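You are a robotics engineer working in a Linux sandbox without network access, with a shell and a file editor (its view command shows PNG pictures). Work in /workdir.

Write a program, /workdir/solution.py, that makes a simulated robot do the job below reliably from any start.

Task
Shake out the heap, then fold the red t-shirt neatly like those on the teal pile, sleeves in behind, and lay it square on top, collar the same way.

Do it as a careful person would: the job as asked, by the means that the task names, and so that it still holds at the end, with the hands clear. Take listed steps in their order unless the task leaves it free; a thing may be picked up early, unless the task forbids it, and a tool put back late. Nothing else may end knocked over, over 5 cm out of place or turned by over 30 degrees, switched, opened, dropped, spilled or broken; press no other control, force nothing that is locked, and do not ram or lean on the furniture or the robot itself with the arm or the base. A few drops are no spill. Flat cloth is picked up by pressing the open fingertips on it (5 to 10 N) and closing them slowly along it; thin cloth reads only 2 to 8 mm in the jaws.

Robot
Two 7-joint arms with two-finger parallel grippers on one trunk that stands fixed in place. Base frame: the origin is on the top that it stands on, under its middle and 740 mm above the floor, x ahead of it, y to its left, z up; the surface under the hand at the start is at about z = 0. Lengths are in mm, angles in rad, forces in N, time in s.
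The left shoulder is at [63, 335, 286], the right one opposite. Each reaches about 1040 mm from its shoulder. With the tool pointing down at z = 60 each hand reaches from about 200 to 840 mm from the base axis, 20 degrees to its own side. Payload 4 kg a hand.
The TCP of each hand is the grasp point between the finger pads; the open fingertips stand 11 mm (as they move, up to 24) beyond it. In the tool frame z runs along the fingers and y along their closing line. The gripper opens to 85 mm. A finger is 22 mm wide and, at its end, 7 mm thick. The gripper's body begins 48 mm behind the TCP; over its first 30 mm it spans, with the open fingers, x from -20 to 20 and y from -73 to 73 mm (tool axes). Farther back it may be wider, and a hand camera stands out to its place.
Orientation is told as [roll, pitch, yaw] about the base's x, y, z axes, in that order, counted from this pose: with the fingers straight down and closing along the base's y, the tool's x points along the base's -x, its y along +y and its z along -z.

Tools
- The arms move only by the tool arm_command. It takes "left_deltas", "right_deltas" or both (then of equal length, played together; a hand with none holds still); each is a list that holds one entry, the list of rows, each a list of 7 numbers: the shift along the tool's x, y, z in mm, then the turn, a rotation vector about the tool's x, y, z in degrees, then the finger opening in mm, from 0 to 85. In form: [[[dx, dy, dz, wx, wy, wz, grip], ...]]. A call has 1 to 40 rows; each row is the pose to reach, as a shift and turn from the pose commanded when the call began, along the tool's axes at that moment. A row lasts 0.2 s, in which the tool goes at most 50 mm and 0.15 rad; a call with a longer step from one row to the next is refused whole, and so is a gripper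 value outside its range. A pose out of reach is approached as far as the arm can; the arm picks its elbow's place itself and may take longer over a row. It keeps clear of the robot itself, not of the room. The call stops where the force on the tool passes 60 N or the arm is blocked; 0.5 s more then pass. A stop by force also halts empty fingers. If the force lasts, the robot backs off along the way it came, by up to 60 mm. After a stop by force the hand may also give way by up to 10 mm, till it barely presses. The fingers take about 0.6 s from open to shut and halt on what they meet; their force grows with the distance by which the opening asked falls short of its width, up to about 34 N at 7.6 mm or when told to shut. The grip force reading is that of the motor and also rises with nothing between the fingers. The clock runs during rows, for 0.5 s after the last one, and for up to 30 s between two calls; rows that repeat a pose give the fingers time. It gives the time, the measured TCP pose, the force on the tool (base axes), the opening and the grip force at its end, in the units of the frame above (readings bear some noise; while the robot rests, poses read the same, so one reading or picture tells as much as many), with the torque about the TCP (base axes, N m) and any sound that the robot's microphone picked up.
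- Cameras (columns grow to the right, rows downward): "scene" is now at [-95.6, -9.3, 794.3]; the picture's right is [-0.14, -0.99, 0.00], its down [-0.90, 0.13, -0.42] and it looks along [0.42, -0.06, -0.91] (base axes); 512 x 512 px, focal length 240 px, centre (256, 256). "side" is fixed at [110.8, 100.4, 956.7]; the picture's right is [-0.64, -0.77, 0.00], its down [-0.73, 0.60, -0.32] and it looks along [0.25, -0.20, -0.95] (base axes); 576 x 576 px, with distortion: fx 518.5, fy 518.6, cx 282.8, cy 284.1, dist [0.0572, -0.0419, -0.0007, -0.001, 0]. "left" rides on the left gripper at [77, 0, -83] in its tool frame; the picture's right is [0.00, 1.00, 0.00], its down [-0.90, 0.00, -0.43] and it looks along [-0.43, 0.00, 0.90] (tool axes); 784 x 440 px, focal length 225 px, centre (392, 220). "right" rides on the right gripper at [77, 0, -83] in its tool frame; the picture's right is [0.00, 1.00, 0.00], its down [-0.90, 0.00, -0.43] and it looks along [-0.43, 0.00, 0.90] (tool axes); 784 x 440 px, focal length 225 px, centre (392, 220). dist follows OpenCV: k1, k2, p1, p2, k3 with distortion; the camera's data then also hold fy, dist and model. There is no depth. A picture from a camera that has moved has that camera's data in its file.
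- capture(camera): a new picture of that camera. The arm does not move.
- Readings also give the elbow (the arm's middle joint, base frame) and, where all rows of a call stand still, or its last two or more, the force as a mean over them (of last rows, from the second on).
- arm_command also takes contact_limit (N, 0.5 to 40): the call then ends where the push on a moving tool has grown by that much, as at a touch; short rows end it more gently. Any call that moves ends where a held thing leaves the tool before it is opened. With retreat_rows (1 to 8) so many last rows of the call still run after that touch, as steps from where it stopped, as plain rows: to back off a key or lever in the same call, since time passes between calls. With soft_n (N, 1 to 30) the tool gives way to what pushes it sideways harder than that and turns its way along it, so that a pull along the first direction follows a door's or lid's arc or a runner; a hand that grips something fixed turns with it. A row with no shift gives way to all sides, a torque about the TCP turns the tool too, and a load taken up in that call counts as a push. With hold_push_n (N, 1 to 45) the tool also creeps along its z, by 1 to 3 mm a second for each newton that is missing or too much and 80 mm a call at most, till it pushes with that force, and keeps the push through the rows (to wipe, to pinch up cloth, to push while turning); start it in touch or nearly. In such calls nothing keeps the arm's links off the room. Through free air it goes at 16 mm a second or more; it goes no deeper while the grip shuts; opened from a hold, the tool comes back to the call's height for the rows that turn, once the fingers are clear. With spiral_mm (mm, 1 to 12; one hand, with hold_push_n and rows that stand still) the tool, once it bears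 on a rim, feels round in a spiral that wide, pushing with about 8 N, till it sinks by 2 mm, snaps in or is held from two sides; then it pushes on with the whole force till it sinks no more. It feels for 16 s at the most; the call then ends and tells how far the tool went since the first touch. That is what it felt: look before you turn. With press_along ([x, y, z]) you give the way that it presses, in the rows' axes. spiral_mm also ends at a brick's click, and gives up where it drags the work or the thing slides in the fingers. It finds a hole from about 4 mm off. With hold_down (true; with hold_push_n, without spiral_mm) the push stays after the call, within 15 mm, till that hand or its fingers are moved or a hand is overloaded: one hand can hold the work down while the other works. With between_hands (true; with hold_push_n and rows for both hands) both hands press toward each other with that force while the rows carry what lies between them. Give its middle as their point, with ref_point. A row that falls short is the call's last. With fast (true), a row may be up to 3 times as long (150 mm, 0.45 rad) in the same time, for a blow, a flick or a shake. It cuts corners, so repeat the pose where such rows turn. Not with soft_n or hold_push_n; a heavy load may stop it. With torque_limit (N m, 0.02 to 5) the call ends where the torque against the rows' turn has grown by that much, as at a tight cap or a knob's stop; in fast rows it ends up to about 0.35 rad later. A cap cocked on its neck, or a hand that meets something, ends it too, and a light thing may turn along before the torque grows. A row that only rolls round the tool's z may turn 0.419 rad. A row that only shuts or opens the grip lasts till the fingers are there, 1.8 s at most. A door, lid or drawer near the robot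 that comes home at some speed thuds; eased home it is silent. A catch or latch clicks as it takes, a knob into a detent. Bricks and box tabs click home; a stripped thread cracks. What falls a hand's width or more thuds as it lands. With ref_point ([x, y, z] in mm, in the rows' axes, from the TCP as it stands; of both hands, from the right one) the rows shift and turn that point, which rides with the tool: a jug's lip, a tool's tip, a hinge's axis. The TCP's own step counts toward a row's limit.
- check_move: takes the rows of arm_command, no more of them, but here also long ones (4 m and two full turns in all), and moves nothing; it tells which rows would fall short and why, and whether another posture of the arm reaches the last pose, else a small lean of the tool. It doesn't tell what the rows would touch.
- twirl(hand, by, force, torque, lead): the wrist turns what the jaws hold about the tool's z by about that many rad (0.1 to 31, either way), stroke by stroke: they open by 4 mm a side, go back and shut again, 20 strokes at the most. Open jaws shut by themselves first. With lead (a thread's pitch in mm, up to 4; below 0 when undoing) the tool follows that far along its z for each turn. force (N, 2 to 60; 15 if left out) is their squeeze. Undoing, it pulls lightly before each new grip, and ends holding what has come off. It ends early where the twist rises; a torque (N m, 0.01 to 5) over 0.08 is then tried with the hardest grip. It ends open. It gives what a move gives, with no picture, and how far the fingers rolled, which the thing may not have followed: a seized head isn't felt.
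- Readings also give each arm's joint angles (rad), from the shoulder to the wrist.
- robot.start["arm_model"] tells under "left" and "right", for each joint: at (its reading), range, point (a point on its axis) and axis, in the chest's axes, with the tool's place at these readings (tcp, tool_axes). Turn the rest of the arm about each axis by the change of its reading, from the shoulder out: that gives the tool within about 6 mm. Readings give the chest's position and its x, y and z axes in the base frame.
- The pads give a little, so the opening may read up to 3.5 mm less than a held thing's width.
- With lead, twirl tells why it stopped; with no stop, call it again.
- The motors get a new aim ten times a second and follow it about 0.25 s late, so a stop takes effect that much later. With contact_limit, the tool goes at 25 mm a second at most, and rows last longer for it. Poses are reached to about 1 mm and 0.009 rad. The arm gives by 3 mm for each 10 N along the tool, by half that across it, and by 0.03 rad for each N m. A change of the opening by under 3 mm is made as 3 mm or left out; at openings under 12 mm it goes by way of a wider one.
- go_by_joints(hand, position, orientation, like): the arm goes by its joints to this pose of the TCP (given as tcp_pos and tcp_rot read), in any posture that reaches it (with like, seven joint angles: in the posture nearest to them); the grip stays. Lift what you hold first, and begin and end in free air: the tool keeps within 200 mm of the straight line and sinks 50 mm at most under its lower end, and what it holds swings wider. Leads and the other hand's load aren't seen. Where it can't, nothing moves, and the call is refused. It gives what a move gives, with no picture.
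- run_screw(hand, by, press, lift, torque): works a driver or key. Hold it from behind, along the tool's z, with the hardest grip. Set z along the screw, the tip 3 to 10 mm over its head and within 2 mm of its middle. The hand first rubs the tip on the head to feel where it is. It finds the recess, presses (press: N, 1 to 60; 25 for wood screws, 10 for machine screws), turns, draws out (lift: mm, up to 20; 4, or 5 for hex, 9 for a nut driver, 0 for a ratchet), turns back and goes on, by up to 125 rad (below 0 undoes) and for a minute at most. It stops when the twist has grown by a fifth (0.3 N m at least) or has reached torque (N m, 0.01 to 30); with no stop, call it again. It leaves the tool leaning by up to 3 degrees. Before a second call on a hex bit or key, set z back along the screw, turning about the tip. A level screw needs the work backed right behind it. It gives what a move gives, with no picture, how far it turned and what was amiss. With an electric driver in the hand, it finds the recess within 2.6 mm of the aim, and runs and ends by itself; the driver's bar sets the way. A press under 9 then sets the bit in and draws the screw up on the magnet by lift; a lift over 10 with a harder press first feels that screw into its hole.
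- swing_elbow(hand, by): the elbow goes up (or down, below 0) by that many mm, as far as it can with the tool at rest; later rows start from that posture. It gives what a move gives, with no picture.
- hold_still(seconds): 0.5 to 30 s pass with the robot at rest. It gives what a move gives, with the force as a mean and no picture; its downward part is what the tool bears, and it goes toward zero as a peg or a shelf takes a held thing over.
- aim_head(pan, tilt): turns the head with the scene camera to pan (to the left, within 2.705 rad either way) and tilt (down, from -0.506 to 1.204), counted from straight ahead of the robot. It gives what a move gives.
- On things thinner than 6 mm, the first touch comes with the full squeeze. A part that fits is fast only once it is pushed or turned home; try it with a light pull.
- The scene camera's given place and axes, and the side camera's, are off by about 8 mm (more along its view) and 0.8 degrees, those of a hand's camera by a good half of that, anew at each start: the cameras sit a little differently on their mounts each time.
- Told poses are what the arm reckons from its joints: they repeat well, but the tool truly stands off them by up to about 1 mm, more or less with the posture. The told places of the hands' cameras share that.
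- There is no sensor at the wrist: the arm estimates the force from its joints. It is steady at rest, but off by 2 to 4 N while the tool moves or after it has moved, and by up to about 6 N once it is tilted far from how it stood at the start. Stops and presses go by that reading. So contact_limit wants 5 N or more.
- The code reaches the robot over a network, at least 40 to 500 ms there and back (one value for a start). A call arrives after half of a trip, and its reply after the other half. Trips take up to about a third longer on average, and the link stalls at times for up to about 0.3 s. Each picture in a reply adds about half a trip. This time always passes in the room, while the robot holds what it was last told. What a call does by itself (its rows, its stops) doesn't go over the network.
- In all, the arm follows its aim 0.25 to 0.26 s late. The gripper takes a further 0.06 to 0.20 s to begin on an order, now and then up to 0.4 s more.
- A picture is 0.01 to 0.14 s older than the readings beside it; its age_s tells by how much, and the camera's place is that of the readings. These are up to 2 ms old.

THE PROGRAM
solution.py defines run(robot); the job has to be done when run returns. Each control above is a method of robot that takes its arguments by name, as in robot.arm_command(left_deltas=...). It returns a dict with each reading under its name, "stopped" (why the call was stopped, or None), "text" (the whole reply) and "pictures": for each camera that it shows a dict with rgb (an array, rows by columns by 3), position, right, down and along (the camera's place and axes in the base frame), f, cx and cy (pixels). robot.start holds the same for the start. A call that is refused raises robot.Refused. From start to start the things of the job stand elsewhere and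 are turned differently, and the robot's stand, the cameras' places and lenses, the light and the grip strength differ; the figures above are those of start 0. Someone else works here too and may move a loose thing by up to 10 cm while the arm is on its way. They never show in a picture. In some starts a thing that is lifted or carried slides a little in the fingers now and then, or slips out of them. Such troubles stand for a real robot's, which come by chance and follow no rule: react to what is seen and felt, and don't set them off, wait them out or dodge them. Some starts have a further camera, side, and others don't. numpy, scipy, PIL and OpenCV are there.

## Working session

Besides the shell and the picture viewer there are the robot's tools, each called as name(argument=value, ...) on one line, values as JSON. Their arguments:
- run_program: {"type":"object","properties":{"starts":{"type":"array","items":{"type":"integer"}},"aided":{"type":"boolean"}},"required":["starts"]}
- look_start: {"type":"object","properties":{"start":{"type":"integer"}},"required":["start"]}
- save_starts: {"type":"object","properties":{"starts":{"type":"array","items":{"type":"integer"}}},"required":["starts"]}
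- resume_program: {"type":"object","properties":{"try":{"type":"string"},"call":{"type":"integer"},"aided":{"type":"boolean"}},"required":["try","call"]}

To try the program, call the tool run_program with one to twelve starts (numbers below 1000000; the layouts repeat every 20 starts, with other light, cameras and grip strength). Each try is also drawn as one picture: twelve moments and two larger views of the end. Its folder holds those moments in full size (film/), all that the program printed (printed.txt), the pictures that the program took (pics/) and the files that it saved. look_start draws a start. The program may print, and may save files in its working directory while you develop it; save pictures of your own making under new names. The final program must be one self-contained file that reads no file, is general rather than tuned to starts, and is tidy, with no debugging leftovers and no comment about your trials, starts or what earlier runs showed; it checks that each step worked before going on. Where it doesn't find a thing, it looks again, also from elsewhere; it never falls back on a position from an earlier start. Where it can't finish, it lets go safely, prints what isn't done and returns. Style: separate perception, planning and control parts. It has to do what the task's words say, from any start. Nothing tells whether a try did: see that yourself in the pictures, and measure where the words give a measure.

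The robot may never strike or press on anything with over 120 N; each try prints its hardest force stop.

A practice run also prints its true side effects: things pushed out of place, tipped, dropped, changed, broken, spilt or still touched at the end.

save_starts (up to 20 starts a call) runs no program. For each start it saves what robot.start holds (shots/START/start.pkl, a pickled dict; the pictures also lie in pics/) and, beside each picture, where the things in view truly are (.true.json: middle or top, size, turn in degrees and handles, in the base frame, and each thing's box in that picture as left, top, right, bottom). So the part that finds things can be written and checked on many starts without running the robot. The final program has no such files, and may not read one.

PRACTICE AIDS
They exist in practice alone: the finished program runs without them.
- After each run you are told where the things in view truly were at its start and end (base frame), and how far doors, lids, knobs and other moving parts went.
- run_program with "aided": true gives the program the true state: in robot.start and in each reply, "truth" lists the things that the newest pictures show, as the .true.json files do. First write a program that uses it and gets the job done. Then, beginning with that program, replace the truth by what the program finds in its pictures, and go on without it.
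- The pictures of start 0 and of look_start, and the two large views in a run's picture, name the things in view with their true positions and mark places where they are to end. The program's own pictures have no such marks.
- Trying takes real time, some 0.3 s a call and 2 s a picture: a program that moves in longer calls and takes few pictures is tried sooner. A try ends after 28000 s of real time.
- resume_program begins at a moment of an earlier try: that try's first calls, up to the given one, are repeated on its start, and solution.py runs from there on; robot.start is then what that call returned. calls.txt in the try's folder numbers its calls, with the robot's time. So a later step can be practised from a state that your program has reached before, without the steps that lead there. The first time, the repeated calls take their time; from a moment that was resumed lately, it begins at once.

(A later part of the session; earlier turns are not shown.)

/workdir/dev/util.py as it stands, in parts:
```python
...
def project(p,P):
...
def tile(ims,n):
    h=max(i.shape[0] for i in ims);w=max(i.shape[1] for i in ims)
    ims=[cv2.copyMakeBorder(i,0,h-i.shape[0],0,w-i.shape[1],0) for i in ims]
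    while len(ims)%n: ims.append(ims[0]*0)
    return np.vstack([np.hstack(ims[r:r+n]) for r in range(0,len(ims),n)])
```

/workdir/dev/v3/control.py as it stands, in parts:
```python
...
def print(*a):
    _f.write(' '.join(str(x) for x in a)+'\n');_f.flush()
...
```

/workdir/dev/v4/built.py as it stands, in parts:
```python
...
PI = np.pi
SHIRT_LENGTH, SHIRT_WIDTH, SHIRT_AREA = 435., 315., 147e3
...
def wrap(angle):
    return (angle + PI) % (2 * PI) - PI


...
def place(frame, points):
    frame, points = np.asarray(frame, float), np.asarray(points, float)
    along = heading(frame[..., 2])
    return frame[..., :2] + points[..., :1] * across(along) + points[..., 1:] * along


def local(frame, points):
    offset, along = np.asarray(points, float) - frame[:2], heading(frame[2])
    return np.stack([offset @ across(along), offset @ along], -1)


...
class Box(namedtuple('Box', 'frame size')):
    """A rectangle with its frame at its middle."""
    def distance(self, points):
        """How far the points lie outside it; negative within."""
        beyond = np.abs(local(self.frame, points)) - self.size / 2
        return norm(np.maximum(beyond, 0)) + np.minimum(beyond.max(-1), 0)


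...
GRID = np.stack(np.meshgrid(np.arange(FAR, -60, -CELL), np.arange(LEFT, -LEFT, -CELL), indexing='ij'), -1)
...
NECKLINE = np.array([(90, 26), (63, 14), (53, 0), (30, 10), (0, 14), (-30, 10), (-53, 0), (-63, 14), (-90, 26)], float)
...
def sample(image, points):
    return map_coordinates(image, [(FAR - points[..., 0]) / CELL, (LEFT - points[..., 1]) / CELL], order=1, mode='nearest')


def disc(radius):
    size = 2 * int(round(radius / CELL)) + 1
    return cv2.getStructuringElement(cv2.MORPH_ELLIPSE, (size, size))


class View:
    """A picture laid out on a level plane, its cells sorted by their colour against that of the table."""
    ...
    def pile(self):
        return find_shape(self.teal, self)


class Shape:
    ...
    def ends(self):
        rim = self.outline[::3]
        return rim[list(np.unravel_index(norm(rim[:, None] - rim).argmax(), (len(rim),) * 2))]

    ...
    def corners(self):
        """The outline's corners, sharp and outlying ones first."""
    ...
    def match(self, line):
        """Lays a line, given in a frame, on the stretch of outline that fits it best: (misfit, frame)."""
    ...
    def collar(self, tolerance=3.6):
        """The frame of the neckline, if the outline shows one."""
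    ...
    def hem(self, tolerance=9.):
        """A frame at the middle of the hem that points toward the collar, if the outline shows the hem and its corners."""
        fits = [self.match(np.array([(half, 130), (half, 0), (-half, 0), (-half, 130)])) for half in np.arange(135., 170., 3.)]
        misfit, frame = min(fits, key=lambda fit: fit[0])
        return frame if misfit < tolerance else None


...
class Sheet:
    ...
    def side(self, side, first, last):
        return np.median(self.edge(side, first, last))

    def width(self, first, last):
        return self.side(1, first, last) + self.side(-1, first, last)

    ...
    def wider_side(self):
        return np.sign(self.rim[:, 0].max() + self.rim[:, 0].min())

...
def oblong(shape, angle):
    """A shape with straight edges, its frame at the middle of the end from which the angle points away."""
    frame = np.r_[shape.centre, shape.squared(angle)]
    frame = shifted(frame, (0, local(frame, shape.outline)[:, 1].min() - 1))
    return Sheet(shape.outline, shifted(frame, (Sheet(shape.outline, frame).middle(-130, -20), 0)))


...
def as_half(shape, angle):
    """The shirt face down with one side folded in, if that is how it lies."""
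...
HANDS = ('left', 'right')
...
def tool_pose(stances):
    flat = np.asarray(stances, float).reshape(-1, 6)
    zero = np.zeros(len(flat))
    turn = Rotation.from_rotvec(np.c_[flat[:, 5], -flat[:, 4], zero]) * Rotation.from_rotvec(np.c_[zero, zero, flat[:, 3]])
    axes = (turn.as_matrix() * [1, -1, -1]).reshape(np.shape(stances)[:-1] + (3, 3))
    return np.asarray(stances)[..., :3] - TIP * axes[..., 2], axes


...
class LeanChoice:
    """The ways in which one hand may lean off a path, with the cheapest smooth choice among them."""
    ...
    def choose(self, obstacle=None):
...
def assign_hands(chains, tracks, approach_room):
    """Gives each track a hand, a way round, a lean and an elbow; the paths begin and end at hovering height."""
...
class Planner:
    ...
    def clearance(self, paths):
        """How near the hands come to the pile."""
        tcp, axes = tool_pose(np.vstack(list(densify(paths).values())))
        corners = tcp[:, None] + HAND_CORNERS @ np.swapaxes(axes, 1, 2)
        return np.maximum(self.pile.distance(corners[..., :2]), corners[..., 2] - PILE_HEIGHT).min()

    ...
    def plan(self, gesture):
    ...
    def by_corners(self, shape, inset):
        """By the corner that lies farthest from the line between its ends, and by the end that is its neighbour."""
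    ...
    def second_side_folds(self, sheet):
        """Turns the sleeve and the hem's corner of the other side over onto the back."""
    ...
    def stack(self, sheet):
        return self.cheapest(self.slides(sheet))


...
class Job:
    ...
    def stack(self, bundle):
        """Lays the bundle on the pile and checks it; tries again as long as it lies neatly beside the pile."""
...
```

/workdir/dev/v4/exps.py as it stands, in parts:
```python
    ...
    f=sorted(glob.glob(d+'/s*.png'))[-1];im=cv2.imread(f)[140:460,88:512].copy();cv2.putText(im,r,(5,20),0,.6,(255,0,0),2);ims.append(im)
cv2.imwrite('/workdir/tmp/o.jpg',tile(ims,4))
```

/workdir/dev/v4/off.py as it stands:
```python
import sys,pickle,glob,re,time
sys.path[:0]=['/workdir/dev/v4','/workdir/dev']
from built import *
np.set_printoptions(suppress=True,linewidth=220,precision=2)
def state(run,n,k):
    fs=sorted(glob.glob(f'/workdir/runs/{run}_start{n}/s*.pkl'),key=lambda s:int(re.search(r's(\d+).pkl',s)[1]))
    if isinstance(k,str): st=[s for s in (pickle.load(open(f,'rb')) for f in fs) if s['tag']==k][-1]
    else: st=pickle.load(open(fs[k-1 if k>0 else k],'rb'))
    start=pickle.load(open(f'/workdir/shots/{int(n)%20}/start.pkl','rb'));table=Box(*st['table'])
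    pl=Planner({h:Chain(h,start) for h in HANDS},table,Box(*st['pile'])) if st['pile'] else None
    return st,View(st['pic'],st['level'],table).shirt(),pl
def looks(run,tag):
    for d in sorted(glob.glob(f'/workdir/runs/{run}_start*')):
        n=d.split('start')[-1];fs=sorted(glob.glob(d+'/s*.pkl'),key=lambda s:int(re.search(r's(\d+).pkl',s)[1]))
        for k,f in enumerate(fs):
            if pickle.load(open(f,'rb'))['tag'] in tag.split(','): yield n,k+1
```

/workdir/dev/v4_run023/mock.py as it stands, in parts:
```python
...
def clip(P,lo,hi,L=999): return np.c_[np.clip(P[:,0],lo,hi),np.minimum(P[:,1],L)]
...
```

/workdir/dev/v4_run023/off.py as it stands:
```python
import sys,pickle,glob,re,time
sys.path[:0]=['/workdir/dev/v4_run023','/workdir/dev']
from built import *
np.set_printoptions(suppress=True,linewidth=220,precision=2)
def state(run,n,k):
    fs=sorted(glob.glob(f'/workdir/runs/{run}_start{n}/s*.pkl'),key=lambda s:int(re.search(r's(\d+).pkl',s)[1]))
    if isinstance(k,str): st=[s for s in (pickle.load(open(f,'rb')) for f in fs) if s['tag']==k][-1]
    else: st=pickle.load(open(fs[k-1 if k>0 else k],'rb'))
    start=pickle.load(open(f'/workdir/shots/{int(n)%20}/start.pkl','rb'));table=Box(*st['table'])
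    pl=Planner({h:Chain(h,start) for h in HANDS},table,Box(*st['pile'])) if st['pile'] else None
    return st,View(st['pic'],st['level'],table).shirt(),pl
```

```bash
cd /workdir/dev/v4 && cat > t_crease.py <<'EOF'
from off import *
from util import tile
ims=[];rows=[]
flips={('032','21',9),('032','28',21),('032','32',9),('032','32',19),('032','34',7),('032','25',9),('032','36',9),('032','28',22),('032','36',10)}
runs=sorted({d.split('/')[-1][:3] for d in glob.glob('/workdir/runs/0*')})
for run in ['023','032']:
  for n,k in looks(run,'cross fold,stack'):
    st,sh,pl=state(run,n,k)
    S=oblong(sh,st['angle'])
    pic=st['pic'];px=project(pic,np.dstack([GRID,np.full(GRID.shape[:2],st['level'])])).astype(np.float32)-.5
    rgb=cv2.GaussianBlur(cv2.remap(pic['rgb'],np.clip(px,-9,9999),None,cv2.INTER_CUBIC).astype(np.float32),(0,0),.7)+4
    v=np.log(rgb[...,0]);inner=cv2.erode(sh.mask,disc(5))>0
    bh=cv2.morphologyEx(v,cv2.MORPH_BLACKHAT,disc(10))
    em=cv2.dilate(View(pic,st['level'],Box(*st['table'])).yellow.astype(np.uint8),disc(12))>0
    P=local(S.frame,GRID);band=inner&~em&(P[...,1]<80)
    bh=bh*(inner&~em)
    out=[(bh[band]>t).sum() for t in(.15,.25,.35)];mid=band&(np.abs(P[...,0])<35)
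    e=local(S.frame,sh.emblem) if sh.emblem is not None else [0,0]
    print(run,n,k,st['tag'][:5],'FLIP' if (run,n,k) in flips else '    ','z',st['truth']['top_z'],out,[(bh[mid]>t).sum() for t in(.15,.25,.35)],'rest',(bh[~band]>.15).sum(),'em %.0f %.0f sh %.2f L %.0f'%(*e,sh.emblem_share,S.length))
    I,J=np.meshgrid(np.arange(-20,240,1.),np.arange(-110,110,1.),indexing='ij');Q=place(S.frame,np.stack([J,I],-1))
    a=np.dstack([sample(rgb[...,c],Q) for c in(2,1,0)]).astype(np.uint8);b=cv2.cvtColor(np.clip(sample(bh,Q)*500,0,255).astype(np.uint8),cv2.COLOR_GRAY2BGR)[:110]
    im=np.vstack([a,b]);cv2.putText(im,'%s %s.%d'%(run,n,k),(5,18),0,.6,(255,0,0),2);ims.append(im)
cv2.imwrite('/workdir/tmp/o.jpg',tile(ims,9),[cv2.IMWRITE_JPEG_QUALITY,88])
EOF
rm -f /workdir/tmp/o.jpg; python3 t_crease.py | sed 's/np.int64//g'
```

```text
023 0 8 cross      z 39.0 [(63), (8), (0)] [(22), (0), (0)] rest 0 em 11 140 sh 0.65 L 215
023 0 9 stack      z 92.0 [(46), (0), (0)] [(9), (0), (0)] rest 286 em 22 147 sh 0.45 L 222
023 1 7 cross      z 35.0 [(105), (24), (5)] [(45), (0), (0)] rest 111 em -14 161 sh 0.98 L 238
023 1 8 stack      z 76.0 [(140), (63), (42)] [(78), (33), (20)] rest 244 em -8 154 sh 0.73 L 227
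023 10 7 cross      z 38.0 [(173), (66), (16)] [(83), (29), (1)] rest 0 em -2 153 sh 0.95 L 217
023 10 8 stack      z 84.0 [(100), (34), (24)] [(50), (20), (15)] rest 10 em 5 154 sh 0.87 L 217
023 11 8 cross      z 39.0 [(69), (5), (1)] [(47), (1), (0)] rest 85 em 2 142 sh 0.77 L 229
023 11 9 stack      z 97.0 [(52), (0), (0)] [(28), (0), (0)] rest 310 em 25 138 sh 0.47 L 225
023 13 7 cross      z 48.0 [(244), (58), (28)] [(78), (3), (0)] rest 1 em -20 157 sh 0.79 L 212
023 13 8 stack      z 98.0 [(82), (19), (9)] [(7), (1), (0)] rest 196 em -8 152 sh 0.65 L 203
023 17 9 cross      z 45.0 [(17), (0), (0)] [(0), (0), (0)] rest 5 em -2 162 sh 0.94 L 220
023 17 10 stack      z 83.0 [(50), (19), (10)] [(10), (0), (0)] rest 0 em 6 164 sh 0.90 L 223
023 2 11 cross      z 40.0 [(119), (13), (0)] [(77), (12), (0)] rest 5 em 6 143 sh 0.85 L 234
023 2 12 stack      z 79.0 [(31), (0), (0)] [(7), (0), (0)] rest 21 em 11 145 sh 0.81 L 234
023 3 7 cross      z 40.0 [(35), (0), (0)] [(22), (0), (0)] rest 58 em 7 151 sh 0.68 L 233
023 3 8 stack      z 81.0 [(58), (0), (0)] [(3), (0), (0)] rest 225 em 17 151 sh 0.60 L 228
023 4 10 cross      z 41.0 [(133), (37), (1)] [(13), (0), (0)] rest 134 em 13 154 sh 0.83 L 223
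023 4 11 stack      z 81.0 [(120), (15), (0)] [(28), (2), (0)] rest 211 em 16 153 sh 0.71 L 224
023 7 7 cross      z 40.0 [(82), (29), (14)] [(20), (0), (0)] rest 0 em -6 156 sh 0.96 L 228
023 7 8 stack      z 79.0 [(92), (15), (2)] [(38), (15), (2)] rest 3 em 2 155 sh 0.84 L 228
023 8 11 cross      z 38.0 [(161), (39), (25)] [(129), (25), (15)] rest 23 em -13 152 sh 0.69 L 224
032 21 9 cross FLIP z 53.0 [(491), (226), (128)] [(125), (69), (48)] rest 76 em -4 142 sh 0.65 L 200
032 21 19 cross      z 40.0 [(153), (65), (36)] [(39), (6), (0)] rest 0 em -19 152 sh 0.87 L 221
032 21 20 stack      z 82.0 [(165), (71), (56)] [(75), (47), (41)] rest 80 em -9 156 sh 0.73 L 224
032 25 9 cross FLIP z 44.0 [(283), (83), (36)] [(80), (10), (2)] rest 85 em -10 155 sh 0.52 L 210
032 25 16 cross      z 44.0 [(145), (17), (1)] [(36), (0), (0)] rest 15 em 6 154 sh 0.67 L 223
032 25 17 stack      z 85.0 [(157), (33), (8)] [(75), (26), (8)] rest 40 em 14 156 sh 0.76 L 229
032 26 8 cross      z 41.0 [(126), (34), (18)] [(42), (1), (0)] rest 84 em -13 156 sh 0.82 L 221
032 26 9 stack      z 77.0 [(160), (36), (9)] [(100), (14), (0)] rest 85 em -4 156 sh 0.74 L 218
032 26 19 cross      z 38.0 [(51), (8), (0)] [(25), (0), (0)] rest 0 em 22 141 sh 0.74 L 215
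032 28 11 cross      z 46.0 [(306), (109), (30)] [(59), (17), (3)] rest 151 em -15 160 sh 0.71 L 214
032 28 12 stack      z 83.0 [(196), (83), (34)] [(30), (1), (0)] rest 77 em -9 165 sh 0.75 L 222
032 28 21 cross FLIP z 61.0 [(494), (170), (68)] [(77), (5), (0)] rest 0 em -0 134 sh 0.79 L 211
032 28 22 stack FLIP z 96.0 [(539), (370), (257)] [(199), (143), (112)] rest 382 em 11 144 sh 0.72 L 224
032 31 8 cross      z 43.0 [(255), (48), (15)] [(106), (10), (2)] rest 11 em -12 157 sh 0.98 L 217
032 31 9 stack      z 86.0 [(81), (25), (13)] [(44), (25), (13)] rest 122 em -7 158 sh 0.70 L 219
032 31 21 cross      z 51.0 [(97), (27), (1)] [(57), (15), (1)] rest 1 em 7 153 sh 0.89 L 217
032 31 22 stack      z 81.0 [(150), (21), (0)] [(96), (18), (0)] rest 26 em 14 153 sh 0.71 L 218
032 32 9 cross FLIP z 65.0 [(667), (391), (200)] [(242), (129), (49)] rest 28 em 10 130 sh 0.64 L 195
032 32 19 cross FLIP z 59.0 [(511), (296), (195)] [(75), (6), (0)] rest 73 em 15 136 sh 0.73 L 204
032 33 9 cross      z 45.0 [(155), (21), (3)] [(35), (0), (0)] rest 23 em -6 160 sh 1.01 L 225
032 33 10 stack      z 78.0 [(180), (33), (5)] [(19), (0), (0)] rest 16 em 3 157 sh 0.83 L 224
032 34 7 cross FLIP z 61.0 [(447), (245), (147)] [(208), (117), (65)] rest 42 em 10 137 sh 0.64 L 196
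032 34 15 cross      z 47.0 [(73), (20), (8)] [(41), (7), (1)] rest 1 em -6 153 sh 0.68 L 220
032 34 16 stack      z 86.0 [(197), (88), (26)] [(78), (41), (21)] rest 26 em -0 160 sh 0.78 L 222
032 35 7 cross      z 40.0 [(142), (29), (3)] [(58), (17), (3)] rest 1 em 6 157 sh 0.76 L 219
032 35 8 stack      z 81.0 [(83), (13), (5)] [(71), (12), (5)] rest 30 em 7 154 sh 0.90 L 214
032 36 9 cross FLIP z 48.0 [(366), (163), (81)] [(162), (85), (45)] rest 0 em -2 149 sh 0.67 L 215
032 36 10 stack FLIP z 88.0 [(72), (2), (0)] [(30), (2), (0)] rest 340 em 17 158 sh 0.30 L 226
```

View /workdir/tmp/o.jpg

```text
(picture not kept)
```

```bash
cd /workdir/dev/v4 && cat > t_c.py <<'EOF'
from off import *
for run in ['023','032']:
  for n,k in looks(run,'cross fold'):
    st,sh,pl=state(run,n,k);S=oblong(sh,st['angle'])
    s1,h1,_=state(run,n,k-2);H=oblong(h1,s1['angle']);side=H.wider_side()
    s2,h2,_=state(run,n,k-1);T=oblong(h2,s2['angle'])
    nk=lambda S,st:local(S.frame,np.array(st['truth']['neck'][:2]))
    hm=lambda S,st:local(S.frame,np.array(st['truth']['own_corners'])[:2,:2])
    print(run,n,k,s1['tag'],'side',side,'first edge from neck %.0f'%(H.side(-side,100,160)+side*nk(H,s1)[0]),'w %.0f'%H.width(-130,-20),'| strip w %.0f %.0f neck %.0f L %.0f'%(T.width(45,120),T.width(-100,-20),side*nk(T,s2)[0],T.length),'| bundle w %.0f L %.0f neck %.0f em %.0f'%(S.width(40,-20),S.length,-side*nk(S,st)[0],-side*local(S.frame,sh.emblem)[0]),'hem along',hm(S,st)[:,1].round())
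EOF
python3 t_c.py
cat > t_d.py <<'EOF'
from off import *
import built
st,sh,pl=state('032',22,12);H=as_half(sh,st['angle']);g=pl.second_side_folds(H)[0]
print(g.tracks[:,[0,-1],:3],pl.table.distance(g.tracks[:,0,:2]),pl.pile.distance(g.tracks[:,-1,:2]))
tr=g.tracks.copy();w=tr[:,-1:].copy();w[...,:3]-=40*tool_pose(w)[1][...,2]
m=assign_hands(pl.chains,np.concatenate([tr,w],1),20);print(m.cost,m.paths and pl.clearance(m.paths))
for hand in HANDS:
  for t in tr:
    for fl in(-1,0,1):
      c=LeanChoice(hand,t-[0,0,0,PI*fl,0,0],np.full(len(t),8.),True).choose();print(hand,fl,c.cost,c.margin)
st,sh,pl=state('032',29,11)
print(sh.area/SHIRT_AREA,sh.collar(),sh.hem(),sh.ends(),sh.corners())
for g in sorted(pl.by_corners(sh,16),key=lambda g:g.cost): print(g.tracks[:,0,:2].round().tolist(),g.centre,g.cost,pl.plan(g).cost)
EOF
python3 t_d.py; grep -E '^(GESTURE|TROUBLE)' /workdir/runs/032_start22/log.txt | sed -n 9,13p
```

```text
023 0 8 first side side 1.0 first edge from neck 94 w 242 | strip w 189 178 neck 1 L 424 | bundle w 181 L 215 neck 1 em -11 hem along [39. 30.]
023 1 7 first side side -1.0 first edge from neck 97 w 258 | strip w 189 191 neck 1 L 438 | bundle w 198 L 238 neck 6 em -14 hem along [55. 63.]
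023 10 7 first side side -1.0 first edge from neck 98 w 250 | strip w 180 171 neck 8 L 443 | bundle w 177 L 217 neck 1 em -2 hem along [35. 49.]
023 11 8 second side side -1.0 first edge from neck 80 w 180 | strip w 171 173 neck 4 L 395 | bundle w 176 L 229 neck 1 em 2 hem along [66. 77.]
023 13 7 first side side -1.0 first edge from neck 75 w 242 | strip w 200 188 neck -10 L 430 | bundle w 197 L 212 neck -3 em -20 hem along [12. 43.]
023 17 9 first side side -1.0 first edge from neck 97 w 262 | strip w 184 181 neck 5 L 444 | bundle w 198 L 220 neck -2 em -2 hem along [13. 19.]
023 2 11 second side side -1.0 first edge from neck 92 w 182 | strip w 182 180 neck 0 L 404 | bundle w 185 L 234 neck -7 em 6 hem along [68. 73.]
023 3 7 first side side 1.0 first edge from neck 89 w 243 | strip w 183 184 neck -1 L 430 | bundle w 184 L 233 neck 3 em -7 hem along [69. 89.]
023 4 10 first side side 1.0 first edge from neck 88 w 253 | strip w 186 186 neck -6 L 432 | bundle w 193 L 223 neck -5 em -13 hem along [31. 49.]
023 7 7 first side side -1.0 first edge from neck 94 w 250 | strip w 178 177 neck 8 L 432 | bundle w 188 L 228 neck 4 em -6 hem along [43. 66.]
023 8 11 first side side -1.0 first edge from neck 93 w 239 | strip w 177 170 neck -0 L 427 | bundle w 171 L 224 neck 5 em -13 hem along [58. 52.]
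032 21 9 first side side -1.0 first edge from neck 95 w 262 | strip w 180 184 neck 8 L 438 | bundle w 184 L 200 neck 14 em -4 hem along [1. 5.]
032 21 19 first side side -1.0 first edge from neck 94 w 245 | strip w 190 185 neck -0 L 433 | bundle w 189 L 221 neck 3 em -19 hem along [34. 39.]
032 25 9 first side side -1.0 first edge from neck 89 w 253 | strip w 190 191 neck -7 L 437 | bundle w 192 L 210 neck -9 em -10 hem along [15. 20.]
032 25 16 first side side 1.0 first edge from neck 95 w 249 | strip w 182 177 neck 5 L 428 | bundle w 182 L 223 neck 5 em -6 hem along [39. 91.]
032 26 8 first side side -1.0 first edge from neck 75 w 254 | strip w 198 192 neck -22 L 442 | bundle w 196 L 221 neck -24 em -13 hem along [20. 49.]
032 26 19 first side side 1.0 first edge from neck 89 w 246 | strip w 197 190 neck -11 L 421 | bundle w 197 L 215 neck -19 em -22 hem along [36. 34.]
032 28 11 first side side -1.0 first edge from neck 87 w 255 | strip w 193 188 neck -9 L 442 | bundle w 193 L 214 neck -11 em -15 hem along [ 5. 22.]
032 28 21 first side side 1.0 first edge from neck 88 w 245 | strip w 185 175 neck -7 L 439 | bundle w 181 L 211 neck -2 em 0 hem along [36. 46.]
032 31 8 first side side -1.0 first edge from neck 96 w 240 | strip w 186 179 neck 4 L 428 | bundle w 193 L 217 neck 11 em -12 hem along [24. 33.]
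032 31 21 first side side 1.0 first edge from neck 94 w 246 | strip w 180 169 neck 5 L 433 | bundle w 180 L 217 neck -5 em -7 hem along [32. 33.]
032 32 9 first side side 1.0 first edge from neck 90 w 242 | strip w 174 182 neck 4 L 424 | bundle w 181 L 195 neck 2 em -10 hem along [18. 20.]
032 32 19 first side side 1.0 first edge from neck 83 w 241 | strip w 182 181 neck -7 L 423 | bundle w 188 L 204 neck -25 em -15 hem along [23. 30.]
032 33 9 first side side 1.0 first edge from neck 98 w 253 | strip w 178 184 neck 8 L 442 | bundle w 186 L 225 neck 11 em 6 hem along [38. 42.]
032 34 7 first side side 1.0 first edge from neck 94 w 253 | strip w 186 187 neck -2 L 433 | bundle w 190 L 196 neck -9 em -10 hem along [7. 8.]
032 34 15 first side side -1.0 first edge from neck 90 w 255 | strip w 183 183 neck 0 L 435 | bundle w 187 L 220 neck 7 em -6 hem along [28. 38.]
032 35 7 first side side -1.0 first edge from neck 95 w 256 | strip w 186 182 neck 4 L 433 | bundle w 183 L 219 neck 4 em 6 hem along [23. 38.]
032 36 9 first side side -1.0 first edge from neck 97 w 255 | strip w 192 188 neck 3 L 437 | bundle w 181 L 215 neck 15 em -2 hem along [25. 22.]
[[[222.72 130.24   0.  ]
  [322.5  -46.67  20.  ]]

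 [[512.86 213.95   0.  ]
  [549.79 148.48  12.  ]]] [-268.55   -4.2 ] [140.24 323.21]
0.22891079054193986 28.85052008150791
left -1 3901.550055547408 -184.4208199539155
left 0 1.1397824156282517 44.36501312255858
left 1 1.1397824156282512 44.36501312255858
left -1 1829.198979246003 -103.19923442219014
left 0 0.0 41.94573974609375
left 1 0.0 41.94573974609375
right -1 388.46235735348307 -45.97618591428008
right 0 0.0 44.36501312255858
right 1 117.38367056218274 -22.96449710817443
right -1 64.56392425614267 1.4756312260799653
right 0 0.7957329476932976 39.63966860629023
right 1 460.3892292505774 -41.95161542394432
0.6175238095238095 None None [[ 156.47   87.21]
 [ 585.11 -160.03]] [[ 585.11 -160.03]
 [ 157.63   88.78]
 [ 494.62  112.58]
 [ 177.21 -163.54]
 [ 150.   -121.01]
 [ 247.86   79.28]
 [ 533.43 -156.  ]]
[[184.0, -149.0], [571.0, -152.0]] [376.12 -85.51] 14.102446374721964 37.50928692319571
[[184.0, -149.0], [571.0, -152.0]] [ 360. -115.] 28.862570931001734 127.74544490597404
[[184.0, -149.0], [571.0, -152.0]] [ 454.49 -156.12] 34.458866987380866 inf
[[184.0, -149.0], [571.0, -152.0]] [316.12  14.49] 37.36789965986483 57.64294053459786
[[184.0, -149.0], [571.0, -152.0]] [ 434.49 -276.12] 37.49023863624212 153.88145577732737
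[[184.0, -149.0], [571.0, -152.0]] [303.88 -14.49] 39.43198349920109 104.67235739551052
[[184.0, -149.0], [571.0, -152.0]] [ 527.5  -247.01] 42.303322457786706 64.00065357052512
[[184.0, -149.0], [571.0, -152.0]] [412.99 -67.5 ] 50.133603434678484 92.80435058831719
GESTURE hem #135 rl cost 42 motion 24 grips [[268.0, -176.0], [510.0, -109.0]] to [356.  54.] 105
GESTURE spread #150 lr cost 18 motion 7 grips [[443.0, 219.0], [198.0, 146.0]] to [344.   6.] -75
GESTURE first side #165 lr cost 40 motion 23 grips [[374.0, 224.0], [481.0, -106.0]] to [367.  48.] 30
TROUBLE the hands cannot reach the shirt
GESTURE draw #179 r cost 4 motion 3 grips [[255.0, -97.0]] to [424. -42.] 150
```

```bash
cd /workdir/dev/v4 && cat > t_c.py <<'EOF'
from off import *
from util import tile
ims=[]
def neck(sh):
    fits=[]
    for wider in np.arange(-8., 10., 2.):
        line = np.array([(74,19),*NECKLINE[1:-1],(-74,19)]);line=line + np.clip(line / 53, -1, 1) * [wider, 0]
        m,f=sh.match(line);fits.append((m+.04*abs(wider),f))
    return min(fits,key=lambda f:f[0])
for run in ['032']:
  for n,k in looks(run,'first side,second side'):
    st,sh,pl=state(run,n,k);S=oblong(sh,st['angle']);m,f=neck(sh)
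    t=local(S.frame,np.array(st['truth']['neck'][:2]))
    print(run,n,k,st['tag'],'misfit %.1f'%m,local(S.frame,f[:2]),'turn %.2f'%wrap(f[2]-S.angle),'truth',t,sh.collar() is not None)
    pic=st['pic'];I,J=np.meshgrid(np.arange(-30,470,1.5),np.arange(-150,150,1.5),indexing='ij');Q=place(S.frame,np.stack([J,I],-1))
    im=cv2.remap(pic['rgb'],(project(pic,np.dstack([Q,np.full(I.shape,4.)]))-.5).astype(np.float32),None,cv2.INTER_CUBIC)[:,:,::-1].copy()
    cv2.putText(im,'%s.%d z%d'%(n,k,st['truth']['top_z']),(5,18),0,.6,(255,0,0),2);ims.append(im)
cv2.imwrite('/workdir/tmp/o.jpg',tile(ims,10),[cv2.IMWRITE_JPEG_QUALITY,88])
EOF
rm -f /workdir/tmp/o.jpg;python3 t_c.py
```

```text
032 21 7 first side misfit 3.5 [31.93  4.91] turn -0.06 truth [31.51 18.56] False
032 21 8 second side misfit 3.1 [-4.29  5.43] turn -0.07 truth [-7.54 16.93] False
032 21 17 first side misfit 2.2 [32.19  1.04] turn -0.01 truth [26.17 11.14] True
032 21 18 second side misfit 2.1 [7.12 0.72] turn -0.01 truth [ 0.4  11.46] True
032 22 12 first side misfit 2.8 [-37.38   2.25] turn 0.03 truth [-42.29   7.42] True
032 22 21 first side misfit 2.3 [-29.34   0.07] turn -0.01 truth [-33.33   3.74] True
032 25 7 first side misfit 1.6 [36.32  0.94] turn -0.01 truth [32.05 11.8 ] True
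032 25 8 second side misfit 1.5 [10.9   1.34] turn -0.02 truth [ 6.73 13.38] True
032 25 14 first side misfit 2.0 [-33.59  -0.22] turn -0.00 truth [-28.96   8.98] True
032 25 15 second side misfit 2.1 [ 0.52 -0.49] turn -0.00 truth [5.08 8.64] True
032 26 6 first side misfit 3.1 [42.    5.13] turn -0.07 truth [52.06 14.22] True
032 26 7 second side misfit 3.5 [12.28  5.06] turn -0.06 truth [21.71 14.75] False
032 26 17 first side misfit 2.3 [-30.71   0.41] turn 0.00 truth [-34.99   8.7 ] True
032 26 18 second side misfit 2.0 [-8.3   0.18] turn 0.01 truth [-11.35   8.58] True
032 28 9 first side misfit 2.1 [36.65  3.8 ] turn -0.05 truth [40.19 18.79] True
032 28 10 second side misfit 1.8 [4.7  2.28] turn -0.04 truth [ 8.82 17.13] True
032 28 19 first side misfit 1.7 [-42.74   0.42] turn 0.02 truth [-38.69  19.55] True
032 28 20 second side misfit 1.7 [-4.69  0.6 ] turn -0.01 truth [-7.46  7.48] True
032 31 6 first side misfit 2.0 [23.96  0.01] turn -0.01 truth [20.23 12.55] True
032 31 7 second side misfit 1.9 [-1.88  0.28] turn -0.00 truth [-3.89 13.92] True
032 31 19 first side misfit 2.6 [-36.32   2.98] turn 0.04 truth [-27.23  19.17] True
032 31 20 second side misfit 2.1 [-3.13  1.71] turn 0.04 truth [ 4.97 13.42] True
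032 32 7 first side misfit 3.4 [-34.7    1.06] turn -0.01 truth [-31.25   5.01] False
032 32 8 second side misfit 2.4 [0.28 1.81] turn -0.03 truth [3.62 4.53] True
032 32 17 first side misfit 2.8 [-35.36   0.62] turn 0.01 truth [-34.96   4.01] True
032 32 18 second side misfit 2.6 [-9.59  0.7 ] turn 0.01 truth [-7.29  4.15] True
032 33 7 first side misfit 3.0 [-32.83   1.97] turn -0.01 truth [-29.02  10.87] True
032 33 8 second side misfit 2.3 [5.29 2.77] turn -0.03 truth [ 7.99 11.85] True
032 34 5 first side misfit 1.4 [-34.56  -0.31] turn -0.00 truth [-29.46  10.09] True
032 34 6 second side misfit 1.5 [-6.32 -0.79] turn 0.01 truth [-1.97  9.38] True
032 34 13 first side misfit 2.3 [29.48  0.97] turn -0.01 truth [29.91 18.31] True
032 34 14 second side misfit 1.9 [4.97 2.16] turn -0.03 truth [-0.32 12.49] True
032 35 5 first side misfit 1.7 [33.87  3.43] turn -0.06 truth [30.75 13.94] True
032 35 6 second side misfit 1.7 [-0.4   2.75] turn -0.06 truth [-3.76 13.04] True
032 35 15 first side misfit 1.6 [-33.2    1.74] turn -0.05 truth [-22.08  12.23] True
032 36 7 first side misfit 2.5 [35.17  1.55] turn -0.01 truth [34.05 15.6 ] True
032 36 8 second side misfit 2.5 [-4.35  0.67] turn 0.02 truth [-2.7  15.22] True
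```

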